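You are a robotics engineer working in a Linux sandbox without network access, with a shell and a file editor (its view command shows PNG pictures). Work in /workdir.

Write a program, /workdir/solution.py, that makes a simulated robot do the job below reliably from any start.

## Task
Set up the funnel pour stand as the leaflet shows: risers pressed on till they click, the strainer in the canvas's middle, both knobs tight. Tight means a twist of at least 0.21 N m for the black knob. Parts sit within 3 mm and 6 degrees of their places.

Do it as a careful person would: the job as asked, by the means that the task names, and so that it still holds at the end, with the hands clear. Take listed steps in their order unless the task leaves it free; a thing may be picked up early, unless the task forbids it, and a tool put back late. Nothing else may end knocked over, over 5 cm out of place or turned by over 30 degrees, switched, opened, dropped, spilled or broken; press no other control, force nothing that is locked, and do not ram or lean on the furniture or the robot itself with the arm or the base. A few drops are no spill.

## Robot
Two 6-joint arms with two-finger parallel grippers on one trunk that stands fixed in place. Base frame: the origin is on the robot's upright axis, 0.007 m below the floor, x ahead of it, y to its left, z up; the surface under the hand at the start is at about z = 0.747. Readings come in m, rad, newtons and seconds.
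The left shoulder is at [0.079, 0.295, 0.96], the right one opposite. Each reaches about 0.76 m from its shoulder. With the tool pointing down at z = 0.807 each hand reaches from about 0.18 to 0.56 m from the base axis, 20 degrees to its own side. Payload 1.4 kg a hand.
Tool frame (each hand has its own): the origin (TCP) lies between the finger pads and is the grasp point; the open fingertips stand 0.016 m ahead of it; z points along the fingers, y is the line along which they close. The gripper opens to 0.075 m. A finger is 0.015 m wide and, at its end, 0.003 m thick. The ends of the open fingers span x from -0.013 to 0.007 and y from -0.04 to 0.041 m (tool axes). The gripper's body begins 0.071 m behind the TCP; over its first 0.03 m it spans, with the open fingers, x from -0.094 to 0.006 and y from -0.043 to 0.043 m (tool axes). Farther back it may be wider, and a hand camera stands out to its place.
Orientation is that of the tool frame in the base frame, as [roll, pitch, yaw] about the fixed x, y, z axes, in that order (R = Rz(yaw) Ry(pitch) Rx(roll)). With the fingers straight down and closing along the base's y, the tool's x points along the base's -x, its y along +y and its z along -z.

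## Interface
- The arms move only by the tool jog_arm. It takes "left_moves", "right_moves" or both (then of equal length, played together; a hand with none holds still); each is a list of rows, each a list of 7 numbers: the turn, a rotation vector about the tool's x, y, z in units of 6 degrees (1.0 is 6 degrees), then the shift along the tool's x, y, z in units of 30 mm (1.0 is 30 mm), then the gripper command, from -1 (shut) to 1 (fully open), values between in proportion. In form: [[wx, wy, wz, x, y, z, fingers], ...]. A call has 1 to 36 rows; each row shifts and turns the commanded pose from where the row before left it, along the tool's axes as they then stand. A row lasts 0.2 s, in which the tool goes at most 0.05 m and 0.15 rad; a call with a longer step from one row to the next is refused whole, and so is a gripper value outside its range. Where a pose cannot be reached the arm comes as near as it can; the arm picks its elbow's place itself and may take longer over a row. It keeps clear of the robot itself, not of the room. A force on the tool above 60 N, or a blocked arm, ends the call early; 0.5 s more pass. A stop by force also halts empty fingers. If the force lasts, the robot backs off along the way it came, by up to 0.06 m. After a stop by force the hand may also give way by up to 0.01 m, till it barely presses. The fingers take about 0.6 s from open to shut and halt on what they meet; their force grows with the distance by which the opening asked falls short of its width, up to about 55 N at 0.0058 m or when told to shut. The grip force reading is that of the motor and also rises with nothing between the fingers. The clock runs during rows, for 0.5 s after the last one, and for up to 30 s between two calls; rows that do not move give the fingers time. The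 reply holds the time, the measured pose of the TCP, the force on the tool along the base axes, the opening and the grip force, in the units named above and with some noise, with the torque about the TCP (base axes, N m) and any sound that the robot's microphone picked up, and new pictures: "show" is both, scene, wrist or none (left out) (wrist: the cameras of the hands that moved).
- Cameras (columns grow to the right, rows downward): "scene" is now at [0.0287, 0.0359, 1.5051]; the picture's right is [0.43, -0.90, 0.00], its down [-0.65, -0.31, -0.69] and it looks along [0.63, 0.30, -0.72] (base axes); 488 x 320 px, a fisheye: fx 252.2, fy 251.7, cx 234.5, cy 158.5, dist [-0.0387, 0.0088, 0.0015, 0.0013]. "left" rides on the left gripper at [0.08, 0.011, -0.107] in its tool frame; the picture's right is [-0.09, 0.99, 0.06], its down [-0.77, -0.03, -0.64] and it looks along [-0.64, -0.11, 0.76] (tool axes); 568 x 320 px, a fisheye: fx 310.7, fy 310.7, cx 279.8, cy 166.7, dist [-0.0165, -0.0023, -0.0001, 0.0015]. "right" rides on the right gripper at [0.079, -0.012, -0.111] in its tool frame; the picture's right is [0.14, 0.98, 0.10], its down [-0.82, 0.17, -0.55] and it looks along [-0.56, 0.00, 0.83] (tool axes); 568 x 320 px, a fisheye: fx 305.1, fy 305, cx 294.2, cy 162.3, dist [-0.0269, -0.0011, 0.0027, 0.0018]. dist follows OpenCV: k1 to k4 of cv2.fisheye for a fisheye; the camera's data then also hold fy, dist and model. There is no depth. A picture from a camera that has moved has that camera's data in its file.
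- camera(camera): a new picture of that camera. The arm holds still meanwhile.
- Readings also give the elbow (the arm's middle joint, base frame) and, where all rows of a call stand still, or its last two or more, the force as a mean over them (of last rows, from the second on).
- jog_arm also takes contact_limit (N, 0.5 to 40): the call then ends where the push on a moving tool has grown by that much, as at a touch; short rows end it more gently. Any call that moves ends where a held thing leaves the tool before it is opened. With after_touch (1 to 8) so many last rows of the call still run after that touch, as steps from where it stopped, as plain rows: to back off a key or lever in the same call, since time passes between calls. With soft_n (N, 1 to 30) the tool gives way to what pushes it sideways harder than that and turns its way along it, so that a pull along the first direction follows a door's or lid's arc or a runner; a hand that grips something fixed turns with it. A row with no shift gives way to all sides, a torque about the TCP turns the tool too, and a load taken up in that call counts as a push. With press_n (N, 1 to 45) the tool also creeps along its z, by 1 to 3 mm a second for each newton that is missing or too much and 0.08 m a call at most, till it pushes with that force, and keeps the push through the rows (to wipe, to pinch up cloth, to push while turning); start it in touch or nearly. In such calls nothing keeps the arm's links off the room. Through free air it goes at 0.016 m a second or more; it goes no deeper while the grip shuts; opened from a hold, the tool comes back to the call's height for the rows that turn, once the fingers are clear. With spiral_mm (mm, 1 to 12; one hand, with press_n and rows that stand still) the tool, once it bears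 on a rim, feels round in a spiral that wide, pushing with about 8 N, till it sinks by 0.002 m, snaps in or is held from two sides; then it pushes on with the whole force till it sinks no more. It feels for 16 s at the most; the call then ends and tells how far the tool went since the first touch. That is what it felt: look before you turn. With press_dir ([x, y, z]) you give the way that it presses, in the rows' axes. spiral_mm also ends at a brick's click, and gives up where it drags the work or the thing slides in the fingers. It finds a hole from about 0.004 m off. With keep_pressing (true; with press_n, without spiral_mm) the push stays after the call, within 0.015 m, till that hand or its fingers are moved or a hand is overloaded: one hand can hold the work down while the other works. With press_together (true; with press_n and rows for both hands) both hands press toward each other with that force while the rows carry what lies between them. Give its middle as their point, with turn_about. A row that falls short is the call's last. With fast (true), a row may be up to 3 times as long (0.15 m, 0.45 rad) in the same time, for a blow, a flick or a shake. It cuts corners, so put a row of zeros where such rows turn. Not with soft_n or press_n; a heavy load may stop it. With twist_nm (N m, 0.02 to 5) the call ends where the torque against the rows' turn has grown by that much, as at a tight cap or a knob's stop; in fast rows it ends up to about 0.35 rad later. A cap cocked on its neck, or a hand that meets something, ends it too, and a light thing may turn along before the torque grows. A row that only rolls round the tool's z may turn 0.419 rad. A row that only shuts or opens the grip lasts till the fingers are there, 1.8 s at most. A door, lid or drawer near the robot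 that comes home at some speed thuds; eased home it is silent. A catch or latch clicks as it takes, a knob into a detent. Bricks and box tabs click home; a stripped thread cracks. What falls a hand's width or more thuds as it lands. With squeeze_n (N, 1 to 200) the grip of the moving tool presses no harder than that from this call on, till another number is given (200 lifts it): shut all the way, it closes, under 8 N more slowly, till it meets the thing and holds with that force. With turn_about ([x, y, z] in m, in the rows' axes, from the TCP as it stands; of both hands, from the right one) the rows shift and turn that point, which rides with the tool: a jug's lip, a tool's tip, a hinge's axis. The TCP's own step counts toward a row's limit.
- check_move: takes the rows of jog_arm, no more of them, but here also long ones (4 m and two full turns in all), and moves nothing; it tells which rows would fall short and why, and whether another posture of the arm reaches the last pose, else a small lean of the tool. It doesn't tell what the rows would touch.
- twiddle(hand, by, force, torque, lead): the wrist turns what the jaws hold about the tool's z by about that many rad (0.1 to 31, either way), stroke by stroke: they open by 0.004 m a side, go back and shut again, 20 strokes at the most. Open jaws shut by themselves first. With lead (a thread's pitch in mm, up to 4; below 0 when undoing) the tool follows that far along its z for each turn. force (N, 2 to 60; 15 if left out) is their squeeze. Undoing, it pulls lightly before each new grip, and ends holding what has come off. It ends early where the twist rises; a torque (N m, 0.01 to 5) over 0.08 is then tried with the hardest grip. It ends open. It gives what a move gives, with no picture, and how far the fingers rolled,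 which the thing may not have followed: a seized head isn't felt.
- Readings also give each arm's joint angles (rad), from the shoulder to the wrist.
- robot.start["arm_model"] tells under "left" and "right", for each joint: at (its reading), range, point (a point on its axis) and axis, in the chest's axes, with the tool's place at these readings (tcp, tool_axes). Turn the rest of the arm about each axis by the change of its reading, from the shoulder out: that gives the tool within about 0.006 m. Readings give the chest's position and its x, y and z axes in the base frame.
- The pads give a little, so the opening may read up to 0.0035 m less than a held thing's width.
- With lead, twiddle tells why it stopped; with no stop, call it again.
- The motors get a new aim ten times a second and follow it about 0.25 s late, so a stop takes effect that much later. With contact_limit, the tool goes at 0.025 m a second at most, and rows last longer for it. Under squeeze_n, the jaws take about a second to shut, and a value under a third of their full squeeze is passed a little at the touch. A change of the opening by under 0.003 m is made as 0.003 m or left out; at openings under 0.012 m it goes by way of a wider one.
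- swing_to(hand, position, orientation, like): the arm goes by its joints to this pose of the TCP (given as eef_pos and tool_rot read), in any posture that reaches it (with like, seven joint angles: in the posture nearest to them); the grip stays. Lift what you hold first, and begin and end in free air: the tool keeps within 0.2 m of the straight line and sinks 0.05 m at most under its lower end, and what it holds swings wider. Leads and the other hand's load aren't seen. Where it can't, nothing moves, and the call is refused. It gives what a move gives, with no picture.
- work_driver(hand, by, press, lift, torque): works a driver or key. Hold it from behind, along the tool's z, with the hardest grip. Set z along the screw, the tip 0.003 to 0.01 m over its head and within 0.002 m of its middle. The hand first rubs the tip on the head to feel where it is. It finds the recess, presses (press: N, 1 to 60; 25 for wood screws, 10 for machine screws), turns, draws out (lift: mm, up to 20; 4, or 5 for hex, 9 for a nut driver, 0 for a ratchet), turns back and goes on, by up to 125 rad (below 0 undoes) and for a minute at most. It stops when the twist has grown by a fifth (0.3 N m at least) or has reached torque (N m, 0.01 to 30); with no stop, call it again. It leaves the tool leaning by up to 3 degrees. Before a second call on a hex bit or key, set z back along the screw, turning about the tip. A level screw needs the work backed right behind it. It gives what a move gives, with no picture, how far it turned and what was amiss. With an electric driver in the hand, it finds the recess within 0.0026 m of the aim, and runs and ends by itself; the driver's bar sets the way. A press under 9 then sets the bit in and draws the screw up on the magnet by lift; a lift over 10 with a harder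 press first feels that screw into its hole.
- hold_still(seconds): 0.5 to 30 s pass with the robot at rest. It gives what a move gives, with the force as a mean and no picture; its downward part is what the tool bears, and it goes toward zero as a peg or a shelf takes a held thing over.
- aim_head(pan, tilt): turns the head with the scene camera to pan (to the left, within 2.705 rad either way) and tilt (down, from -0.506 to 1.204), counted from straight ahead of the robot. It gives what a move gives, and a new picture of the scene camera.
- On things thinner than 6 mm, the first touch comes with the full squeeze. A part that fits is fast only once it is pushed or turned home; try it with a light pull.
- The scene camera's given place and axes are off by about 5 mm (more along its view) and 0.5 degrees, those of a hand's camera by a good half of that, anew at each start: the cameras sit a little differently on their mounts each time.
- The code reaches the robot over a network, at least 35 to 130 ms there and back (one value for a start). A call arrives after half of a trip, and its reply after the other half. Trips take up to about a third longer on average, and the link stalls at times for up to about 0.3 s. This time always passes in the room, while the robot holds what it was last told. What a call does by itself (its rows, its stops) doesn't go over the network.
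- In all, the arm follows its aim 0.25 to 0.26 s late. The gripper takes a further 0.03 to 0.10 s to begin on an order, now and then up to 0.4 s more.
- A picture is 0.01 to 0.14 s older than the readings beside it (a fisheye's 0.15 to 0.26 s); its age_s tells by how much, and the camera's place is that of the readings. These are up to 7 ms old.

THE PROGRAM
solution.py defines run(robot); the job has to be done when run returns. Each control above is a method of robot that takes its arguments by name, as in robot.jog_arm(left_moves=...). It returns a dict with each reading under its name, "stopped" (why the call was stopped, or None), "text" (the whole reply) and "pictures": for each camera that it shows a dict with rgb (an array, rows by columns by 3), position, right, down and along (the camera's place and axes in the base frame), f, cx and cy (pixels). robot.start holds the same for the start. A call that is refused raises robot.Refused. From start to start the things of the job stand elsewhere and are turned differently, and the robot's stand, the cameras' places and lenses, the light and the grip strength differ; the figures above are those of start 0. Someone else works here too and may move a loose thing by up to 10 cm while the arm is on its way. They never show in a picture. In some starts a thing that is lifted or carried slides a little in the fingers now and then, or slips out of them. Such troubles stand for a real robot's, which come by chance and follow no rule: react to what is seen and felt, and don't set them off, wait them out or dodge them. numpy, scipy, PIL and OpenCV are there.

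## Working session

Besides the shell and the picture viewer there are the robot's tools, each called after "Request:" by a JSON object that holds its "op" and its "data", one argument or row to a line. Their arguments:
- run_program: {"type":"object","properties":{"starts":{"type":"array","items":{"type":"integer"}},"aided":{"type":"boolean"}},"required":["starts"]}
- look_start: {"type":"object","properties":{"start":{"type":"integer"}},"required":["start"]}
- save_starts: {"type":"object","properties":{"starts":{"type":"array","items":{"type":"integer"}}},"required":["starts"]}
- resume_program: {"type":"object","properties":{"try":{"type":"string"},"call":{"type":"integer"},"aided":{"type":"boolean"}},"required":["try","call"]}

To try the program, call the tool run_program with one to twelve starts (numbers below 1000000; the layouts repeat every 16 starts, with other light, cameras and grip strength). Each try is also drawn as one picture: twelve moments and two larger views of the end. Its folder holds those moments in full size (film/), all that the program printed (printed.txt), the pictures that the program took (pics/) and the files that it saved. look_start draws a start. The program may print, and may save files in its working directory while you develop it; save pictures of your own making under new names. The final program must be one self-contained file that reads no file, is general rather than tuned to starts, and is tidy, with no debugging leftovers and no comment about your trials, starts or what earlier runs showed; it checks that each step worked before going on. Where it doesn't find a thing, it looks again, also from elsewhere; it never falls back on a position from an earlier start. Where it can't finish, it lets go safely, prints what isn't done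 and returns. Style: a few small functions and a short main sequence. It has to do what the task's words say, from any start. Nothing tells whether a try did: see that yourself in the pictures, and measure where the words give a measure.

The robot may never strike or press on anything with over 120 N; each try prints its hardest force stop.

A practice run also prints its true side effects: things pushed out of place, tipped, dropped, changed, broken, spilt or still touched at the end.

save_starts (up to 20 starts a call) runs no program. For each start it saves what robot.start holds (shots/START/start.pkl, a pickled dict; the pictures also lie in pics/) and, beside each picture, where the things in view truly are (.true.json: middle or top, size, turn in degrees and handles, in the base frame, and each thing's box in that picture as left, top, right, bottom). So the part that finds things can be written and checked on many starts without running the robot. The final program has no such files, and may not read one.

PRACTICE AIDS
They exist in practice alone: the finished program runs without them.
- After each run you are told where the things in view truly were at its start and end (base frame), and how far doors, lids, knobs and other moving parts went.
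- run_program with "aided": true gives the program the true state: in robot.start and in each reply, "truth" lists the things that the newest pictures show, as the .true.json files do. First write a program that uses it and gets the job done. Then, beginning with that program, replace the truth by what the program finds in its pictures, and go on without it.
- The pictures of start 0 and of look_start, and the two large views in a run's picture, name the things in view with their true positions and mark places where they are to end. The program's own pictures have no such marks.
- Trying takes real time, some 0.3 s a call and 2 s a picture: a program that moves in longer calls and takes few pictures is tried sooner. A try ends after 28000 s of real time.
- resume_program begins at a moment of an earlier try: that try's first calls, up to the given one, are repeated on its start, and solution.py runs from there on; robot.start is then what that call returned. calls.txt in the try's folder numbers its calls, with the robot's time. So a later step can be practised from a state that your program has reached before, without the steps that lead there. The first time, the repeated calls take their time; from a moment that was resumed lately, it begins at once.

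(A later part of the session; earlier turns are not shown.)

```bash
cd /workdir && wc -l src/*.py dev/*.py && cat src/a_geom.py src/b_view.py
```

```text
   156 src/a_geom.py
   215 src/b_view.py
   146 src/c_models.py
   181 src/d_arm.py
   230 src/e_bench.py
    56 src/f_plan.py
    80 src/g_hands.py
    72 src/h_steps.py
    10 dev/a5.py
     7 dev/a6.py
    11 dev/armdata2.py
    32 dev/armfit.py
    23 dev/armfit2.py
    29 dev/armfit3.py
    98 dev/base0.py
    20 dev/caldata.py
    27 dev/calfit.py
     8 dev/check.py
    13 dev/clear.py
    15 dev/crops.py
    14 dev/data.py
    14 dev/det.py
    16 dev/dl.py
    14 dev/e1.py
    22 dev/e10.py
    24 dev/e11.py
    15 dev/e12.py
    29 dev/e13.py
     7 dev/e14.py
    15 dev/e15.py
     4 dev/e16.py
    20 dev/e2.py
    42 dev/e3.py
    18 dev/e4.py
    16 dev/e5.py
    23 dev/e6.py
    27 dev/e7.py
    15 dev/e8.py
    13 dev/e9.py
    13 dev/ed.py
    48 dev/fitfinger.py
    24 dev/fitpan.py
    24 dev/fitpan2.py
    30 dev/fitparts.py
    64 dev/hook.py
    25 dev/hyst.py
    16 dev/mont.py
    10 dev/moved.py
    28 dev/reach.py
    16 dev/selfc.py
    24 dev/selfc2.py
    11 dev/show.py
    19 dev/sim.py
    22 dev/simbase.py
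     6 dev/tail.py
    69 dev/vz.py
    22 dev/why.py
  2248 total
import itertools

import cv2
import numpy as np
from scipy.ndimage import maximum_filter
from scipy.optimize import least_squares
from scipy.spatial import ConvexHull
from scipy.spatial.transform import Rotation

cv2.setNumThreads(1)
MM, DEG = 0.001, np.pi / 180
X, Y, Z = np.eye(3)
norm, inv = np.linalg.norm, np.linalg.inv


# ---------------------------------------------------------------- poses

def unit(v):
    return v / np.maximum(norm(v, axis=-1, keepdims=True), 1e-12)


def shift(*offset):
    T = np.eye(4)
    T[:3, 3] = np.ravel(offset)
    return T


def turn(rotvec):
    T = np.eye(4)
    T[:3, :3] = cv2.Rodrigues(np.asarray(rotvec, float))[0]
    return T


def spin(axis, angles):
    """Turns about one axis, for one angle or an array of them."""
    K = np.zeros((4, 4))
    K[:3, :3] = np.cross(np.eye(3), axis)
    angles = np.asarray(angles)[..., None, None]
    return np.eye(4) + np.sin(angles) * K + (1 - np.cos(angles)) * (K @ K)


def rotvec(T):
    R = T[:3, :3]
    if np.trace(R) > 2.9999:
        return np.array([R[2, 1] - R[1, 2], R[0, 2] - R[2, 0], R[1, 0] - R[0, 1]]) / 2
    return cv2.Rodrigues(np.ascontiguousarray(R))[0].ravel()


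def frame(x, y, z, origin=(0, 0, 0)):
    return np.vstack([np.column_stack([x, y, z, origin]), [0, 0, 0, 1]])


def apply(T, points):
    return points @ np.swapaxes(T[..., :3, :3], -1, -2) + (T[:3, 3] if T.ndim == 2 else T[..., None, :3, 3])


def nudged(T, step):
    """T shifted by step[:3] and turned about its own origin by step[3:], both in the outer axes."""
    out = turn(step[3:]) @ T
    out[:3, 3] = T[:3, 3] + step[:3]
    return out


def gap(A, B):
    """The step that nudges A onto B."""
    return np.concatenate([B[:3, 3] - A[:3, 3], rotvec(B[:3, :3] @ A[:3, :3].T)])


def nearest(poses, T):
    return poses[norm(poses - T, axis=(1, 2)).argmin()]


def angle(a, b):
    return np.arccos(np.clip(unit(a) @ unit(b), -1, 1))


# ---------------------------------------------------------------- shapes (given in mm)

def box(x, y, z):
    """Corners of a box; each argument is a (low, high) pair or a half width."""
    spans = [(-s, s) if np.isscalar(s) else s for s in (x, y, z)]
    return np.array(list(itertools.product(*spans)), float)


def ring(radius, z, x=0.0, y=0.0, sides=24):
    a = (np.arange(sides) + 0.5) * 2 * np.pi / sides
    return np.column_stack([x + radius * np.cos(a), y + radius * np.sin(a), np.full(sides, z)])


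def hole(radius, z, facing=Z, **where):
    rim = ring(radius, z, **where)
    return np.vstack([rim, rim[:1]]), facing


def lathe(*profile, **where):
    return np.vstack([ring(radius, z, **where) for radius, z in profile])


class Shape:
    """A union of convex pieces. Marks are lines (points, outward normal) on it, which count `bold` times; open shells hide nothing."""

    def __init__(self, pieces, marks=(), shells=(), step=4.0, bold=1):
        self.pieces, self.marks, self.planes, edges = pieces, marks, [], []
        for points in [*pieces, *shells]:
            hull = ConvexHull(points)
            self.planes.append(np.unique(hull.equations.round(4), axis=0) * [1, 1, 1, MM])
            normals = hull.equations[:, :3]
            for face, (corners, others) in enumerate(zip(hull.simplices, hull.neighbors)):
                for k, other in enumerate(others):
                    if other > face and normals[face] @ normals[other] < 0.99999:
                        a, b = points[np.delete(corners, k)]
                        edges.append((a, b, normals[face], normals[other], normals[face] @ normals[other] < 0.6))
        del self.planes[len(pieces):]
        for line, normal in marks:
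            edges += [(a, b, normal, normal, True) for a, b in zip(line, line[1:])]
        rows = []
        for a, b, first, second, sharp in edges:
            n = int(np.ceil(norm(b - a) / step - 0.01))
            rows += [[*(a + (b - a) * (i + 0.5) / n) * MM, *(b - a) / n * MM, *first, *second, sharp] for i in range(n)]
        self.points, self.tangents, self.first, self.second, sharp = np.hsplit(np.array(rows), [3, 6, 9, 12])
        self.sharp = sharp[:, 0] > 0
        self.tangents[(self.first == self.second).all(axis=1)] *= bold
        self.corners = np.vstack([*pieces, *shells, *(line for line, _ in marks)]) * MM
        self.centre = (self.corners.max(axis=0) + self.corners.min(axis=0)) / 2
        self.half = np.ptp(self.corners, axis=0) / 2
        self.radius = norm(self.corners - self.centre, axis=1).max()

    def distance(self, points):
        """Roughly how far each point lies outside."""
        return np.min([(points @ p[:, :3].T + p[:, 3]).max(axis=1) for p in self.planes], axis=0)

    def hides(self, points, eye, grow=-0.3 * MM):
        hidden = np.zeros(len(points), bool)
        near = norm(np.cross(unit(points - eye), self.centre - eye), axis=1) < self.radius + 2 * MM
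        for p in self.planes if near.any() else ():
            rate = (eye - points[near]) @ p[:, :3].T + 1e-12
            t = (grow - points[near] @ p[:, :3].T - p[:, 3]) / rate
            hidden[near] |= np.where(rate < 0, t, 0).max(axis=1, initial=0) < np.where(rate > 0, t, 1).min(axis=1, initial=1)
        return hidden

    def facing(self, eye):
        first, second = (((eye - self.points) * n).sum(axis=1) > 0 for n in (self.first, self.second))
        return np.flatnonzero((first != second) | (self.sharp & first))

    def outline(self, eye):
        """Indices of the edge samples that show from a place."""
        index = self.facing(eye)
        return index[~self.hides(self.points[index], eye)]




def joined(parts):
    """One shape made of several (shape, pose)."""
    pieces = [apply(pose, piece * MM) / MM for shape, pose in parts for piece in shape.pieces]
    return Shape(pieces, [(apply(pose, line * MM) / MM, pose[:3, :3] @ normal) for shape, pose in parts for line, normal in shape.marks])
# ---------------------------------------------------------------- pictures

RESTING = [0.01, 0.01, 0.004, 0.012, 0.012, 0.2]  # how far a thing on the table may differ from a guess
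OPPONENT = np.array([[0.33, 0.33, 0.33], [1.0, -1.0, 0.0], [0.4, 0.4, -0.8]], np.float32)


def gradients(rgb):
    smooth, level = cv2.GaussianBlur(rgb, (0, 0), 0.8), cv2.GaussianBlur(rgb, (0, 0), 5) + 20
    return [cv2.transform(cv2.Sobel(smooth, -1, a, 1 - a, scale=0.125) / level, OPPONENT) for a in (1, 0)]


def edginess(gx, gy, nx, ny):
    """From 0 to 1: how clearly the gradients show an edge across a normal."""
    across, along = (np.sqrt(np.einsum("ijk,ijk->ij", g, g)) for g in (gx * nx + gy * ny, gx * ny - gy * nx))
    strength = np.maximum(across - 0.7 * along, 0)
    return strength / (strength + 0.03)


def tint(rgb):
    """Redness, yellowness and brightness, as logarithms."""
    r, g, b = np.moveaxis(np.log(rgb + 12), -1, 0)
    return np.stack([r - g, (r + g) / 2 - b, np.max([r, g, b], axis=0)], axis=-1)


class View:
    """One picture, with its lens, the camera's pose and the things (shape, pose) that may block it."""

    def __init__(self, picture):
        self.rgb = np.ascontiguousarray(picture["rgb"][..., :3], np.float32)
        self.size = np.array(self.rgb.shape[1::-1])
        self.focal = np.array([picture["f"], picture.get("fy", picture["f"])])
        self.centre = np.array([picture["cx"], picture["cy"]])
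        self.lens = np.r_[np.asarray(picture["dist"])[::-1], 1.0]
        self.pose = frame(picture["right"], picture["down"], picture["along"], picture["position"])
        self.blockers, self.others = [], []
        self.gradients = gradients(self.rgb)

    def pixels(self, local):
        r = np.maximum(np.hypot(local[..., 0], local[..., 1]), 1e-9)
        theta = np.minimum(np.arctan2(r, local[..., 2]), 1.5)
        return local[..., :2] * (theta * np.polyval(self.lens, theta ** 2) / r)[..., None] * self.focal + self.centre

    def project(self, points):
        return self.pixels(apply(inv(self.pose), points))

    def rays(self, pixels):
        flat = (np.asarray(pixels, float) - self.centre) / self.focal
        theta = bent = norm(flat, axis=-1, keepdims=True)
        for _ in range(5):
            theta = bent / np.polyval(self.lens, theta ** 2)
        return np.concatenate([unit(flat) * np.sin(theta), np.cos(theta)], axis=-1) @ self.pose[:3, :3].T

    def on_level(self, pixels, z):
        rays = self.rays(pixels)
        return self.pose[:3, 3] + rays * (z - self.pose[2, 3]) / np.minimum(rays[..., 2:], -1e-3)

    def sample(self, image, pixels):
        grid = np.asarray(pixels, np.float32)
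        out = cv2.remap(image, grid.reshape(len(grid), -1, 2), None, cv2.INTER_LINEAR, borderMode=cv2.BORDER_REPLICATE)
        return out.reshape(grid.shape[:-1] + image.shape[2:])

    def shows(self, points):
        uv = self.project(points)
        clear = ((uv > 3) & (uv < self.size - 4)).all(axis=1) & (norm((uv - self.centre) / self.focal, axis=1) < 0.98)
        for shape, pose in self.blockers + self.others:
            back = inv(pose)
            clear[clear] = ~shape.hides(apply(back, points[clear]), apply(back, self.pose[:3, 3]), 1.0 * MM)
        return clear

    def outline(self, shape, pose):
        """The shape's visible edge samples: own points, pixels, normals in the picture and lengths."""
        index = shape.outline(apply(inv(pose), self.pose[:3, 3]))
        index = index[self.shows(apply(pose, shape.points[index]))]
        points, half = shape.points[index], shape.tangents[index] / 2
        a, uv, b = self.project(apply(pose, np.array([points - half, points, points + half])))
        return points, uv, unit(b - a) @ [[0, 1], [-1, 0]], np.minimum(norm(b - a, axis=1), 6)

    def edginess(self, pixels, normals):
        """Edginess across each sample's normal, at pixels given as samples by places."""
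        return edginess(*(self.sample(g, pixels) for g in self.gradients), *normals.T.astype(np.float32)[..., None, None])


class Edges:
    """The edges that a picture offers near a shape's outline, and how a pose agrees with them."""

    def __init__(self, view, shape, pose, reach):
        self.view = view
        self.points, self.uv, self.normals, self.length = view.outline(shape, pose)
        steps = np.arange(-reach - 1, reach + 2)
        e = np.zeros((0, len(steps)))
        if len(self.uv):
            e = view.edginess(self.uv[:, None] + self.normals[:, None] * steps[:, None], self.normals)
        before, here, after = e[:, :-2], e[:, 1:-1], e[:, 2:]
        self.strength = np.where((here >= before) & (here > after), np.maximum(here - 0.12, 0), 0)
        self.offsets = steps[1:-1] + np.clip((after - before) / (4 * here - 2 * before - 2 * after + 1e-6), -0.5, 0.5)

    def travel(self, local_pose):
        return ((self.view.pixels(apply(local_pose, self.points)) - self.uv) * self.normals).sum(axis=1)

    def match(self, travel, width):
        """For each sample: how far off its likeliest edge lies (pixels), and that edge's weight."""
        miss = self.offsets - travel[:, None]
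        weight = self.strength * np.exp(-0.5 * (miss / width) ** 2)
        rows, best = np.arange(len(miss)), weight.argmax(axis=1)
        return miss[rows, best], weight[rows, best]


def fit(views, shape, pose, slack, prior=None, widths=(5, 2.5, 1.3)):
    """Fits a shape's edges to pictures. slack is the prior pose's uncertainty (three shifts, three turns).

    Returns the pose, a score from 0 to 1 and the information matrix that the pictures gave."""
    prior = pose if prior is None else prior
    stiffness = np.diag(1 / np.square(slack))
    for width in widths:
        found = [Edges(view, shape, pose, int(2 * width + 2)) for view in views]
        for _ in range(4):
            info, pull, score, total = np.zeros((6, 6)), np.zeros(6), 0.0, 10.0
            trials = [pose] + [nudged(pose, 1e-5 * e) for e in np.eye(6)]
            for edges in found:
                back = inv(edges.view.pose)
                travel = np.array([edges.travel(back @ T) for T in trials])
                slope = (travel[1:] - travel[0]) / 1e-5
                miss, weight = edges.match(travel[0], width)
                weighted = slope * weight * edges.length / (6 * width ** 2)
                info, pull = info + weighted @ slope.T, pull + weighted @ miss
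                score, total = score + weight @ edges.length, total + edges.length.sum()
            pose = nudged(pose, np.linalg.solve(info + stiffness, pull + stiffness @ gap(pose, prior)))
    return pose, score / total, info


def slide(view, shape, pose, reach, count=1):
    """The best shifts of the shape's outline over the picture, as turns about the camera."""
    _, uv, normals, length = view.outline(shape, pose)
    if len(uv) < 8:
        return [np.eye(4)]
    keep = slice(None, None, 1 + len(uv) // 200)
    uv, normals, length = uv[keep], normals[keep], length[keep]
    eye, rays = view.pose[:3, 3], view.rays(uv)
    middle = unit(rays.mean(axis=0))
    first = unit(np.cross(middle, view.pose[:3, 0]))
    axes = np.array([first, np.cross(middle, first)]) / view.focal[0]
    flow = np.stack([view.project(eye + rays + np.cross(axis, rays)) - uv for axis in axes], axis=1)
    steps = np.arange(-(reach // 2), reach // 2 + 1) * 2.0
    grid = np.stack(np.meshgrid(steps, steps), axis=-1).reshape(-1, 2)
    score = (length @ view.edginess(uv[:, None] + grid @ flow, normals)).reshape(len(steps), -1).astype(np.float32)
    peaks = np.where(score >= cv2.dilate(score, np.ones((5, 5))), score, 0).ravel()
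    return [shift(eye) @ turn(grid[i] @ axes) @ shift(-eye) for i in np.argsort(-peaks)[:count]]




def likeness(view, points, colour, table):
    """From 0 to 1: how much the picture at these points has a colour (low and high tints) and not the table's."""
    seen = tint(view.sample(view.rgb, view.project(points)))
    relative = seen - table[2] * Z
    alike = np.exp(-0.5 * (((relative - relative.clip(*colour)) / [0.08, 0.1, 0.15]) ** 2).sum(axis=-1))
    if colour is not WOOD:
        alike *= 1 - np.exp(-0.5 * (((seen - table) / [0.08, 0.1, 0.4]) ** 2).sum(axis=-1))
    return np.where(view.shows(points.reshape(-1, 3)).reshape(alike.shape), alike, 0.1).astype(np.float32)


def sweep(view, thing, poses, span, table):
    """Slides the thing's outline at each pose over a top view of the table. Returns the best matches as (score, pose)."""
    shape, eye = thing.kind.shape, view.pose[:3, 3]
    middle = np.r_[poses[0][:2, 3], apply(poses[0], shape.points)[:, 2].mean()]
    cell = max(0.8 * norm(middle - eye) / view.focal[0], min(shape.radius / 22, 0.004))
    (nx, ny), rim = (np.array(span) / cell).astype(int), int(1.8 * shape.radius / cell)
    plane = middle + np.moveaxis(np.mgrid[-nx - rim:nx + rim + 1, -ny - rim:ny + rim + 1, 0:1][..., 0], 0, -1) * cell
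    shown = view.shows(plane.reshape(-1, 3)).reshape(plane.shape[:2])
    gy, gx = gradients(view.sample(cv2.GaussianBlur(view.rgb, (0, 0), 0.4 * cell * view.focal[0] / norm(middle - eye)), view.project(plane)))
    edges = [np.where(shown, edginess(gx, gy, *np.float32([np.sin(a), -np.cos(a)])), 0.2) for a in np.arange(12) * np.pi / 12]
    alike, scores = likeness(view, plane, thing.colour, table), []
    for pose in poses:
        index = shape.outline(apply(inv(pose), eye))
        ends = apply(pose, shape.points[index] + np.multiply.outer([-0.5, 0.5], shape.tangents[index])) - eye
        a, b = (ends * (middle[2] - eye[2]) / ends[..., 2:] + eye - middle)[..., :2] / cell
        length = np.cumsum(norm(b - a, axis=1))
        even = np.searchsorted(length, np.linspace(0, length[-1], 64))
        places, ways = ((a + b)[even] / 2).clip(-rim, rim), np.round(np.arctan2(*(b - a)[even].T[::-1]) * 12 / np.pi).astype(int) % 12
        inside = 0.55 * places[::4] + 0.45 * places.mean(axis=0)
        outline = sum(edges[k][i:i + 2 * nx + 1, j:j + 2 * ny + 1] for k, (i, j) in zip(ways, places.round().astype(int) + rim))
        colour = sum(alike[i:i + 2 * nx + 1, j:j + 2 * ny + 1] for i, j in inside.round().astype(int) + rim)
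        scores.append(outline * np.sqrt(colour))
    scores = np.array(scores)
    peaks = np.argwhere(scores >= np.maximum(maximum_filter(scores, 7, mode="wrap"), 0.7 * scores.max()))
    peaks = peaks[np.argsort(-scores[tuple(peaks.T)])[:5]]
    return [(scores[k, i, j], shift((i - nx) * cell, (j - ny) * cell, 0) @ poses[k]) for k, i, j in peaks]


def search(view, thing, centre, span):
    """The likeliest resting pose of a thing within span (x, y) of a point on the table, and its score."""
    kind, best = thing.kind, (0.0, None)
    around = centre + np.mgrid[-1:1:15j, -1:1:15j, 0:1].reshape(3, -1).T * (np.r_[span, 0] + kind.shape.radius)
    around = around[view.shows(around)]
    if len(around) < 10:
        return best
    table = np.median(tint(view.sample(view.rgb, view.project(around))), axis=0)
    matches = []
    for rest in kind.rests:
        yaws = np.arange(0, 360 // kind.sides if abs(rest[2, 2]) > 0.99 else 360, 7.5 if kind.shape.radius < 0.1 else 3) * DEG
        odds = 1.0 if rest is kind.rests[0] else 0.88
        matches += [(odds * score, odds, pose) for score, pose in sweep(view, thing, shift(centre) @ spin(Z, yaws) @ rest, span, table)]
    for _, odds, start in sorted(matches, key=lambda match: -match[0])[:7]:
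        pose, score, _ = fit([view], kind.shape, start, RESTING, widths=(3, 2, 1.3))
        inside = apply(pose, 0.55 * kind.shape.points + 0.45 * kind.shape.points.mean(axis=0))
        best = max(best, (odds * score * np.sqrt(likeness(view, inside, thing.colour, table).mean()), pose), key=lambda found: found[0])
    return best


def track(view, shape, pose, slack, reach, spread=(0, 0, 0, 0, 0, 0)):
    """Fits a shape that lies within reach pixels of a pose, or of poses spread around it. Returns pose and score."""
    starts = [nudged(pose, np.array(step)) for step in itertools.product(*({-s, 0, s} for s in spread))]
    fits = [fit([view], shape, move @ start, slack, start)[:2]
            for start in starts for move in [np.eye(4), *slide(view, shape, start, reach, 2)]]
    return max(fits, key=lambda found: found[1])
```

```bash
cd /workdir && cat src/c_models.py
```

```text
# ---------------------------------------------------------------- the robot's shape and joints

FINGER_OUTLINE = np.array([(6.0, 23.1, -63), (8.2, 22.3, -52.7), (7.6, 6.35, -12.9), (7.4, 1.8, 13.4),
                           (5.5, 0.05, 16.85), (-7.15, -0.45, 13.3), (-41.7, 1.2, -27.4)])
FINGER_TIP = np.array([(7, 0, 16), (7, 2, 16), (-7, 0, 15), (-7, 2, 15), (7, 2, -65), (7, 14, -65), (-74, 2, -65)])
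FINGER_ROOT = np.array([(7.5, 1, -12), (7.5, 6, -12), (8, 23, -53), (8, 23, -70), (8, 3, -70), (-40, 3, -70)])
FINGERS = {side: Shape([piece * [1, side, 1] for piece in (FINGER_TIP, FINGER_ROOT)]) for side in (1, -1)}
SLIDE = Shape([box((-94, -18), 58, (-90, -60)), box((-20, 8), (-60, 0), (-80, -61))])

# Balls (x, y, z, radius) that fill the moving parts, for keeping clear of things.
FINGER_BALLS = MM * np.array([(5, 1, 14, 2), (-5, 1, 13, 2), (3.5, 1, 4, 3.5), (-11, 1, 4, 3.5), (2, 2, -8, 5),
                              (-10, 2, -8, 5), (-20, 2, -8, 5), (0, 5, -22, 7), (-16, 4, -22, 6), (-31, 3, -22, 6),
                              (-2, 8, -38, 10), (-24, 7, -38, 9), (-44, 4, -38, 8), (-4, 12, -56, 12),
                              (-30, 11, -56, 11), (-58, 9, -56, 10), (-84, 6, -66, 10)])
HAND_BALLS = MM * np.array([(x, y, -80, 15) for x in (-79, -44, -9) for y in (-31, 0, 31)]
                           + [(x, y, -70, 10) for x in (-84, -56, -28, -2) for y in (-49, 49)]
                           + [(-44, 0, z, 31) for z in (-110, -140, -170)]
                           + [(20, 0, -105, 14), (50, 0, -110, 14), (84, -12, -118, 16), (84, 12, -118, 16)])
WRIST_BALLS = MM * np.array([(0, 0, 0, 36), (-20, 0, 40, 34), (-45, 0, 74, 34)])
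FOREARM_BALLS = MM * np.array([(-60, 0, z, 33) for z in (60, 110, 160, 205)])
TRUNK = Shape([box(172, 430, (700, 856))] + [lathe((85, 850), (85, 990), x=60, y=y, sides=12) for y in (-300, 300)], step=1000)

JOINT_LOW = np.array([-2.583, -1.535, 0.3, -1.535, 0.035, -2.059])
JOINT_HIGH = np.array([3.019, 2.059, 3.054, 1.535, 3.106, 2.059])
UPRIGHT, DOWN = np.eye(4), turn(np.pi * Y)


def hand_blockers(tool, width):
    return [(SLIDE, tool)] + [(FINGERS[side], tool @ shift(side * width / 2 * Y)) for side in FINGERS]


def finger_outline(width):
    return Shape([], [((FINGER_OUTLINE + width / MM / 2 * Y) * [1, side, 1], X) for side in (1, -1)], step=2)


def links(side, q):
    """The poses of forearm, wrist and tool at joint angles q, for the right (side 1) or left (-1) arm."""
    q = np.moveaxis(q, -1, 0)
    shoulder = shift(0.06, -0.3 * side, 0.96) @ spin(Z, side * q[0]) @ shift(0.02 * X) @ spin(Y, q[1])
    forearm = shoulder @ shift(0.264 * Z) @ spin(Y, q[2])
    wrist = forearm @ shift(-0.06, 0, 0.245) @ spin(Y, q[3])
    roll = wrist @ shift(0.074 * Z) @ spin(X, side * (q[4] - np.pi / 2)) @ spin(Z, side * q[5])
    return forearm, wrist, roll @ shift(0.044, 0, 0.1663)


def joint_angles(side, tool):
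    """The inverse of links. A pose out of reach gives an elbow angle below its limit."""
    R = tool[..., :3, :3]
    x, y, z = np.moveaxis(tool[..., :3, 3] - R @ [0.044, 0, 0.1663] - [0.06, -0.3 * side, 0.96], -1, 0)
    heading = np.arctan2(y, x)
    R = spin(Z, -heading)[..., :3, :3] @ R
    pitch = np.arctan2(R[..., 0, 2], R[..., 2, 2]) % (2 * np.pi)
    yaw, roll = -np.arcsin(R[..., 1, 2].clip(-1, 1)), np.arctan2(R[..., 1, 0], R[..., 1, 1])
    out, up = np.hypot(x, y) - 0.02 - 0.074 * np.sin(pitch), z - 0.074 * np.cos(pitch)
    upper, fore = 0.264, np.hypot(0.06, 0.245)
    bend = np.arccos(((out ** 2 + up ** 2 - upper ** 2 - fore ** 2) / (2 * upper * fore)).clip(-1, 1))
    shoulder = np.arctan2(out, up) - np.arctan2(fore * np.sin(bend), upper + fore * np.cos(bend))
    elbow = bend + np.arctan2(0.06, 0.245)
    return np.stack([side * heading, shoulder, elbow, pitch - shoulder - elbow, np.pi / 2 + side * yaw, side * roll], -1)


def strain(q):
    """A cost that grows as joints near their limits."""
    room = np.minimum(q - JOINT_LOW, JOINT_HIGH - q)
    return np.where(room.min(axis=-1) > 0.05, 40 * (np.maximum(0.25 - room, 0) ** 2).sum(axis=-1), np.inf)


# ---------------------------------------------------------------- the kit

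def grips(points, tilts, depth, leans=(0,)):
    """Tool poses in a part's frame that close along its y on a point, depth ahead of the TCP."""
    return np.array([shift(np.array(point) * MM) @ spin(X, lean * DEG) @ spin(Y, tilt * DEG) @ DOWN @ shift(-depth * MM * Z)
                     for point in points for lean in leans for tilt in tilts])


def lying(tilt, height, middle):
    """A resting pose: the part's axis tilted, with the point at `middle` along it at `height`."""
    return shift(height * MM * Z) @ spin(Y, tilt * DEG) @ shift(-middle * MM * Z)


class Kind:
    """What is known of a sort of thing. `sides` counts its equal turns about its own z."""

    def __init__(self, shape, sides, rests=(UPRIGHT,), grips=None, squeeze=200):
        self.shape, self.sides, self.grips, self.squeeze = shape, sides, grips, squeeze
        self.spare = 0.016
        self.spins = self.turns = spin(Z, np.arange(sides) * 2 * np.pi / sides)
        self.rests, self.steady, self.drops = rests, rests[:1], self.spins
        self.body = self.detail = shape

    def width(self, grips):
        return np.ptp(apply(inv(grips), self.shape.corners)[..., 1], axis=-1)


ROUND = 24
PAN_FLOOR, POST_LENGTH, SPAN, PEG = 8.5, 126.0, 125.0, 42.0
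PAN_FITTINGS = ([box((s * SPAN - 17, s * SPAN + 17), 17, (PAN_FLOOR, 34)) for s in (-1, 1)]
                + [lathe((4.05, PAN_FLOOR), (4.05, 18.2), x=a * PEG, y=b * PEG, sides=12) for a in (-1, 1) for b in (-1, 1)]
                + [box(60, (-95.4, -90.3), (11.6, 20))])
SOCKET_MOUTHS = [hole(14.55, 34, x=s * SPAN, sides=4) for s in (-1, 1)]
PAN_RIM = np.vstack([lathe((10, 0), (12, 17), (11, 19), x=a * 142.3, y=b * 82.8, sides=16) for a in (-1, 1) for b in (-1, 1)])
PAN_DETAIL = Shape(PAN_FITTINGS, SOCKET_MOUTHS, step=3)
PAN_BODY = Shape([*PAN_FITTINGS, box(155, 95, (0, PAN_FLOOR))]
                 + [box(*span, (0, 20)) * [s, s, 1] for s in (-1, 1) for span in ((155, (89, 95)), ((149, 155), 95))])
PAN = Kind(Shape(PAN_FITTINGS, SOCKET_MOUTHS, [PAN_RIM], step=8), 1)
STAND = Kind(Shape([box(100, 30, (0, 4)), box(100, 22, (4, 36))], [hole(10, 36, x=x) for x in (-70, 0, 70)], step=8, bold=2), 2)
LEAFLET = Kind(Shape([np.array([(x, y, z) for y in (-210, 210) for x, z in ((-67, 0), (67, 265), (67, 0))], float)], step=12), 1)
REST = Kind(Shape([box(45, 45, (0, 50))], step=6), 4)
TRESTLE = Kind(Shape([box(84, 6, (0, 14))] + [box((x - 6, x + 6), 30, (0, 14)) for x in (-90, 90)], step=8), 2)

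RISER = Kind(Shape([lathe((15, 0), (15, 30)), lathe((6.7, 30), (6.7, 36.5), (3.8, 39))], [hole(4.5, 0, -Z)]), ROUND,
             [lying(90, 15, 19.5), UPRIGHT], np.concatenate([grips([(0, 0, 18)], np.arange(-135, 136, 7.5), 7),
                                                   shift(19.5 * MM * Z) @ spin(X, [-np.pi / 2, np.pi / 2]) @ shift(-8 * MM * Z)]))
KNOB = Kind(Shape([lathe((17.2, 4), (17.2, 16), sides=8), lathe((9, 0), (9, 4))], [hole(4.3, 16), hole(4.3, 0, -Z)]), 8,
            [UPRIGHT], grips([(0, 0, 11.5)], np.arange(-67.5, 46, 7.5), 8), 25)
STRAINER = Kind(Shape([lathe((18.6, 0), (25.8, 24.5))]), ROUND,
                [UPRIGHT], grips([(0, 0, 24)], np.arange(-60, 46, 7.5), 5), 7)
FUNNEL = Kind(Shape([lathe((3.8, 0), (8.9, 16), (8.9, 25)), lathe((12.4, 25), (12.4, 27), (23, 51), (23, 66))]), ROUND,
              [UPRIGHT, lying(71, 14.3, 33), lying(180, 33, 33)], grips([(0, 0, 58)], np.arange(-120, 121, 7.5), 4), 12)
POST = Kind(Shape([box(10, 10, (0, POST_LENGTH)), lathe((3.7, POST_LENGTH), (3.7, 140), (2.6, 142), sides=12)], step=6), 4,
            [lying(90, 10, 71)], grips([(0, 0, 70), (0, 0, 100)], np.arange(-127.5, 128, 7.5), 9))
BRIDGE = Kind(Shape([box(145, 17.8, (0, 10))], [hole(4.5, 10, x=x) for x in (-SPAN, SPAN)]
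                    + [hole(9.6, 10, x=x) for x in (-56, 0, 56)], step=8, bold=3), 2,
              [shift(14 * MM * Z)], grips([(x, 0, 6) for x in (-28, 0, 28, 62)], np.arange(-45, 46, 15), 11, (0, -15, 15)))
CANVAS_EDGE = [shift(x * MM, y * MM, 8.5 * MM) @ spin(Z, heading * DEG) @ spin(Y, np.pi / 2) @ spin(Z, roll * DEG)
               for x, y in ((-65, -12), (-65, 0), (-65, 12)) for heading in range(-30, 31, 15) for roll in (-90, 90)]
CANVAS = Kind(Shape([box(75, 75, (0, 17))], step=8), 4, [shift(36 * MM * Z)], np.array(CANVAS_EDGE), 30)
CANVAS.spins = np.array([side @ shift(-0.065, 0, 0.0085) @ spin(Y, dip * DEG) @ shift(0.065, 0, -0.0085)
                         for side in CANVAS.spins for dip in (10, 15, 20, 25)])
CANVAS.spare = 0.028
RISER.drops = np.array([side @ shift(abs(tilt) * 0.25 * MM * Z) @ spin(Y, tilt * DEG)
                        for side in RISER.spins for tilt in (0, -15, 15, -22.5, 22.5)])
PAN.body, PAN.detail = PAN_BODY, PAN_DETAIL
RISER.steady, FUNNEL.steady, BRIDGE.steady, CANVAS.steady = RISER.rests, FUNNEL.rests[1:2], [], []

# Colours: the lowest and highest redness, yellowness and brightness against the table.
WHITE, BLACK = ((-0.1, -0.1, -0.5), (0.16, 0.24, 2)), ((-0.1, -0.15, -3), (0.16, 0.2, -0.5))
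YELLOW, WOOD = ((0.05, 1.0, -0.6), (0.4, 4, 2)), ((0.1, 0.2, -1.0), (0.6, 1.4, 0.5))
PINK, PURPLE = ((0.45, -0.2, -0.5), (1.1, 0.3, 1)), ((0.6, -1.2, -3), (2.0, -0.15, -0.2))
TEAL = (-2.5, -1.2, -3), (-0.5, -0.1, 0.2)
KIT = [("leaflet", LEAFLET, WHITE), ("drip pan", PAN, WHITE), ("canvas", CANVAS, WHITE), ("bridge", BRIDGE, WOOD),
       ("funnel stand", STAND, WOOD), ("strainer", STRAINER, PINK), ("purple funnel", FUNNEL, PURPLE),
       ("teal funnel", FUNNEL, TEAL), *[("riser", RISER, YELLOW)] * 4, *[("post", POST, WHITE)] * 2,
       ("white funnel", FUNNEL, WHITE), *[("knob", KNOB, BLACK)] * 2]
```

```bash
cd /workdir && cat src/d_arm.py
```

```text
# ---------------------------------------------------------------- the arms

OPEN = 0.075
FRICTION = np.array([7, 24, 13, 9, 9, 9]) / 1000  # rad by which a joint's command leads before it moves
PLAY = np.array([3.5, 1.8, 0.6, 1.6, 2.2, 2]) / 1000  # rad by which a motor leads its link
STIFFNESS = np.array([80, 80, 80, 10, 10, 10])  # N m per rad of lead
RAISE = np.array([0, -0.1, 0, 0.1, 0, 0])
IN_HAND = [2 * MM, 0.7 * MM, 2 * MM, 0.015, 0.06, 0.015]
OUTLOOKS = np.array([spin(Z, heading * DEG) @ spin(X, lean * DEG) @ spin(Y, tilt * DEG) @ DOWN
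                     for heading in range(0, 360, 15) for tilt in range(-30, 46, 15) for lean in range(-60, 61, 20)])


class Trouble(Exception):
    """A step didn't work; the part's job starts over from a fresh look."""


class Arm:
    """One arm. Joint angles q are as its motors read them; tool poses are where the tool truly is."""

    def __init__(self, robot, name, bench):
        self.robot, self.name, self.bench = robot, name, bench
        self.side = 1 if name == "right" else -1
        self.error, self.aim = np.zeros(9), np.zeros(6)
        self.note(robot.start)
        self.aim, self.opening, self.held, self.hold = self.motors, OPEN, None, None
        self.parked = joint_angles(self.side, shift(0.16, -0.54 * self.side, 1.0) @ spin(Z, -1.1 * self.side) @ DOWN)
        self.mount = self.given_mount = inv(self.reading) @ View(robot.start["pictures"][name]).pose

    def note(self, reply):
        self.reply, self.width = reply, reply[self.name + "_gripper_width"]
        roll, pitch, yaw = reply[self.name + "_tool_rot"]
        self.reading = shift(reply[self.name + "_eef_pos"]) @ spin(Z, yaw) @ spin(Y, pitch) @ spin(X, roll)
        self.motors = joint_angles(self.side, self.reading)
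        self.q = self.motors - PLAY * np.tanh(2 * (self.aim - self.motors) / FRICTION)

    def frames(self, q):
        return [shift(self.error[6:]) @ link for link in links(self.side, q + self.error[:6])]

    def joints(self, tool):
        return joint_angles(self.side, shift(-self.error[6:]) @ tool) - self.error[:6]

    @property
    def tool(self):
        return self.frames(self.q)[2]

    def lead_for(self, force, point):
        """How far the joints' commands have to lead to push with a force at a point."""
        local = apply(inv(self.tool), point)
        jacobian = (apply(self.frames(self.q + 1e-5 * np.eye(6))[2], local[None])[:, 0] - point) / 1e-5
        return jacobian @ force / STIFFNESS

    def room(self, q, opening, reach, ignore=None, load=np.zeros((0, 4))):
        """The clearance, up to reach, and the radius of each of the arm's balls at joint angles q."""
        forearm, wrist, tool = self.frames(q)
        half = np.multiply.outer(opening, shift(Y / 2) - np.eye(4))
        groups = ((tool, HAND_BALLS), (tool + tool @ half, FINGER_BALLS), (tool - tool @ half, FINGER_BALLS * [1, -1, 1, 1]),
                  (wrist, WRIST_BALLS), (forearm, FOREARM_BALLS), (tool, load))
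        centres = np.concatenate([apply(pose, balls[:, :3]) for pose, balls in groups], axis=1)
        radii = np.concatenate([balls[:, 3] for _, balls in groups])
        return np.minimum(self.bench.distance(centres, radii + reach, ignore), centres[..., 2] - self.bench.table) - radii, radii

    def effort(self, tools, opening, ignore=None):
        """A cost for each tool pose; infinite where it is out of reach or in something's way."""
        q = self.joints(tools)
        cost = strain(q)
        fine = np.isfinite(cost)
        if fine.any():
            room, radii = self.room(q[fine], np.broadcast_to(opening, cost.shape)[fine], 0.02, ignore)
            tight = np.maximum(1 - room / np.minimum(2 * MM + 1.2 * radii, 0.02), 0)
            cost[fine] += np.where(tight.max(axis=1) < 0.96, 4 * tight.max(axis=1) ** 3 + 0.5 * (tight ** 2).sum(axis=1), np.inf)
        return cost

    def jog(self, aims, **options):
        """Sends the commanded pose through these joint angles, one row each."""
        poses = links(self.side, np.array([self.aim, *aims]))[2]
        rows = [np.r_[rotvec(step) / (6 * DEG), step[:3, 3] / 0.03, 2 * self.opening / OPEN - 1].tolist()
                for step in inv(poses[:-1]) @ poses[1:]]
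        self.aim = aims[-1]
        for first in range(0, len(rows), 36):
            self.note(self.robot.jog_arm(**{self.name + "_moves": rows[first:first + 36]}, show="none", **options))
            if self.reply["stopped"]:
                why = self.reply["stopped"]
                self.relax()
                raise Trouble(why)
        if "out of reach" in self.reply["text"]:
            self.relax()
        return self.reply

    def relax(self):
        """Puts the commanded pose where the tool is."""
        self.aim = self.motors
        self.note(self.robot.swing_to(hand=self.name, position=self.reading[:3, 3].tolist(), like=np.insert(self.q, 2, 0).tolist(),
                                      orientation=Rotation.from_matrix(self.reading[:3, :3]).as_euler("xyz").tolist()))

    def follow(self, path, pace=0.035, **options):
        """Moves through joint angles, at pace metres a row, with each joint's command leading by its friction."""
        aims, here, lead = [self.aim], self.q, (self.aim - self.q).clip(-2.5 * FRICTION, 2.5 * FRICTION)
        for q in path:
            sense = np.sign(q - here) * (abs(q - here) > 0.1 * FRICTION)
            lead = np.where(sense == 0, lead, sense * np.maximum(sense * lead, FRICTION))
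            aims += list(np.linspace(here, q, 2 + int(abs(q - here).max() / 0.05)) + lead)
            here = q
        aims = np.array(aims)
        poses = links(self.side, aims)[2]
        steps = np.array([gap(a, b) for a, b in zip(poses, poses[1:])])
        along = np.r_[0, np.cumsum(np.maximum(norm(steps[:, :3], axis=1) / pace, norm(steps[:, 3:], axis=1) / 0.13) + 1e-9)]
        marks = along[-1] - np.r_[np.arange(1.0, along[-1])[::-1], 0.4, 0.1, 0, 0]
        reply = self.jog(np.column_stack([np.interp(marks, along, joint) for joint in aims.T]), **options)
        return reply

    def move(self, tool, pace=0.02, **options):
        """Moves the tool in a straight line."""
        step = gap(self.tool, tool)
        parts = np.linspace(0, 1, 2 + int(norm(step[:3]) / 0.03 + norm(step[3:]) / 0.2))[1:]
        return self.follow([self.joints(nudged(self.tool, step * part)) for part in parts], pace, **options)

    def travel(self, goal):
        """Goes to joint angles by a low way that keeps well clear of everything."""
        load = np.zeros((0, 4))
        if self.held:
            points = self.held.kind.shape.points
            load = np.insert(apply(self.hold, points[::1 + len(points) // 60]), 3, 2 * MM, axis=1)
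        least, best = np.inf, None
        for up, down in sorted(itertools.product((0, 1, 2, 3, 5, 7), repeat=2), key=sum):
            if 0.02 * (up + down) < least:
                vias = [(q + k * RAISE).clip(JOINT_LOW + 0.04, JOINT_HIGH - 0.04) for q, k in ((self.q, up), (goal, down)) if k]
                path = [self.q, *vias, goal]
                q = np.vstack([np.linspace(a, b, 2 + int(abs(b - a).max() / 0.03))[1:] for a, b in zip(path, path[1:])])
                room = self.room(q, max(self.width, self.opening), 0.05, self.held, load)[0].min(axis=1)
                cost = 0.02 * (up + down) + np.exp(-room[:-1] / 0.007).sum()
                least, best = min((least, best), (cost, path[1:]), key=lambda way: way[0])
                ROOM[id(best)] = ROOM.get(id(best), (up, down, room.min()))
        if least > 1.5: log("TIGHT", least, ROOM[id(best)])
        ROOM.clear()
        self.follow(best)

    def touch(self, tool, below):
        """Lowers the tool toward a pose, and so far below it, till it bears on something. Returns its height over the pose."""
        heights = [np.inf, np.inf, self.tool[2, 3] - tool[2, 3]]
        while heights[-1] > -below and heights[-3] - heights[-1] > 1.2 * MM:
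            self.move(shift((heights[-1] - 3 * MM) * Z) @ tool)
            heights.append(self.tool[2, 3] - tool[2, 3])
        return heights[-1]

    def push(self, base, forces, point):
        """Pushes from joint angles base with these forces at a point, one after the other."""
        aims = [self.aim]
        for force in forces:
            aim = base + self.lead_for(force, point)
            aims += list(np.linspace(aims[-1], aim, 2 + int(abs(aim - aims[-1]).max() / 0.03))[1:])
        return self.jog(aims[1:])

    def grip(self, opening, squeeze=200):
        self.opening = min(opening, OPEN)
        self.jog([self.aim], squeeze_n=squeeze)

    def look(self):
        """A picture from the hand's camera; it also tells how a held part sits in the fingers."""
        view = View(self.robot.camera(camera=self.name)["pictures"][self.name])
        if self.held:
            view.pose, view.blockers = self.mount, hand_blockers(np.eye(4), self.width)
            hold, score = track(view, self.held.kind.shape, self.hold, IN_HAND, 20)
            if score < 0.5:
                hold, score = track(view, self.held.kind.shape, self.hold, IN_HAND, 20, (0, 0, 0.007, 0, 0.15, 0))
            log("hold", score, gap(self.hold, hold) * 1000)
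            self.hold, self.held.pose = hold, self.tool @ hold
        view.pose, view.blockers = self.tool @ self.mount, hand_blockers(self.tool, self.width)
        return view

    def outlooks(self, point, distance):
        """Joint angles from which the camera sees a point beyond the fingertips, with a cost for each."""
        sight = unit(0.03 * Z - self.mount[:3, 3])
        tools = np.concatenate([shift(point) @ OUTLOOKS @ shift(-self.mount[:3, 3] - far * distance * sight) for far in (1, 1.3, 1.7)])
        q = self.joints(tools)
        cost = np.repeat([0, 0.8, 2], len(OUTLOOKS)) + 4 * (1 + tools[:, 2, :3] @ sight) + 0.15 * abs(q - self.q).max(axis=1)
        best = np.argsort(cost + strain(q))[:300]
        cost = cost[best] + self.effort(shift(-0.02 * Z) @ tools[best], OPEN) / 2 + strain(q[best]) / 2
        order = np.argsort(cost)[:np.isfinite(cost).sum()]
        return q[best][order], cost[order]
```

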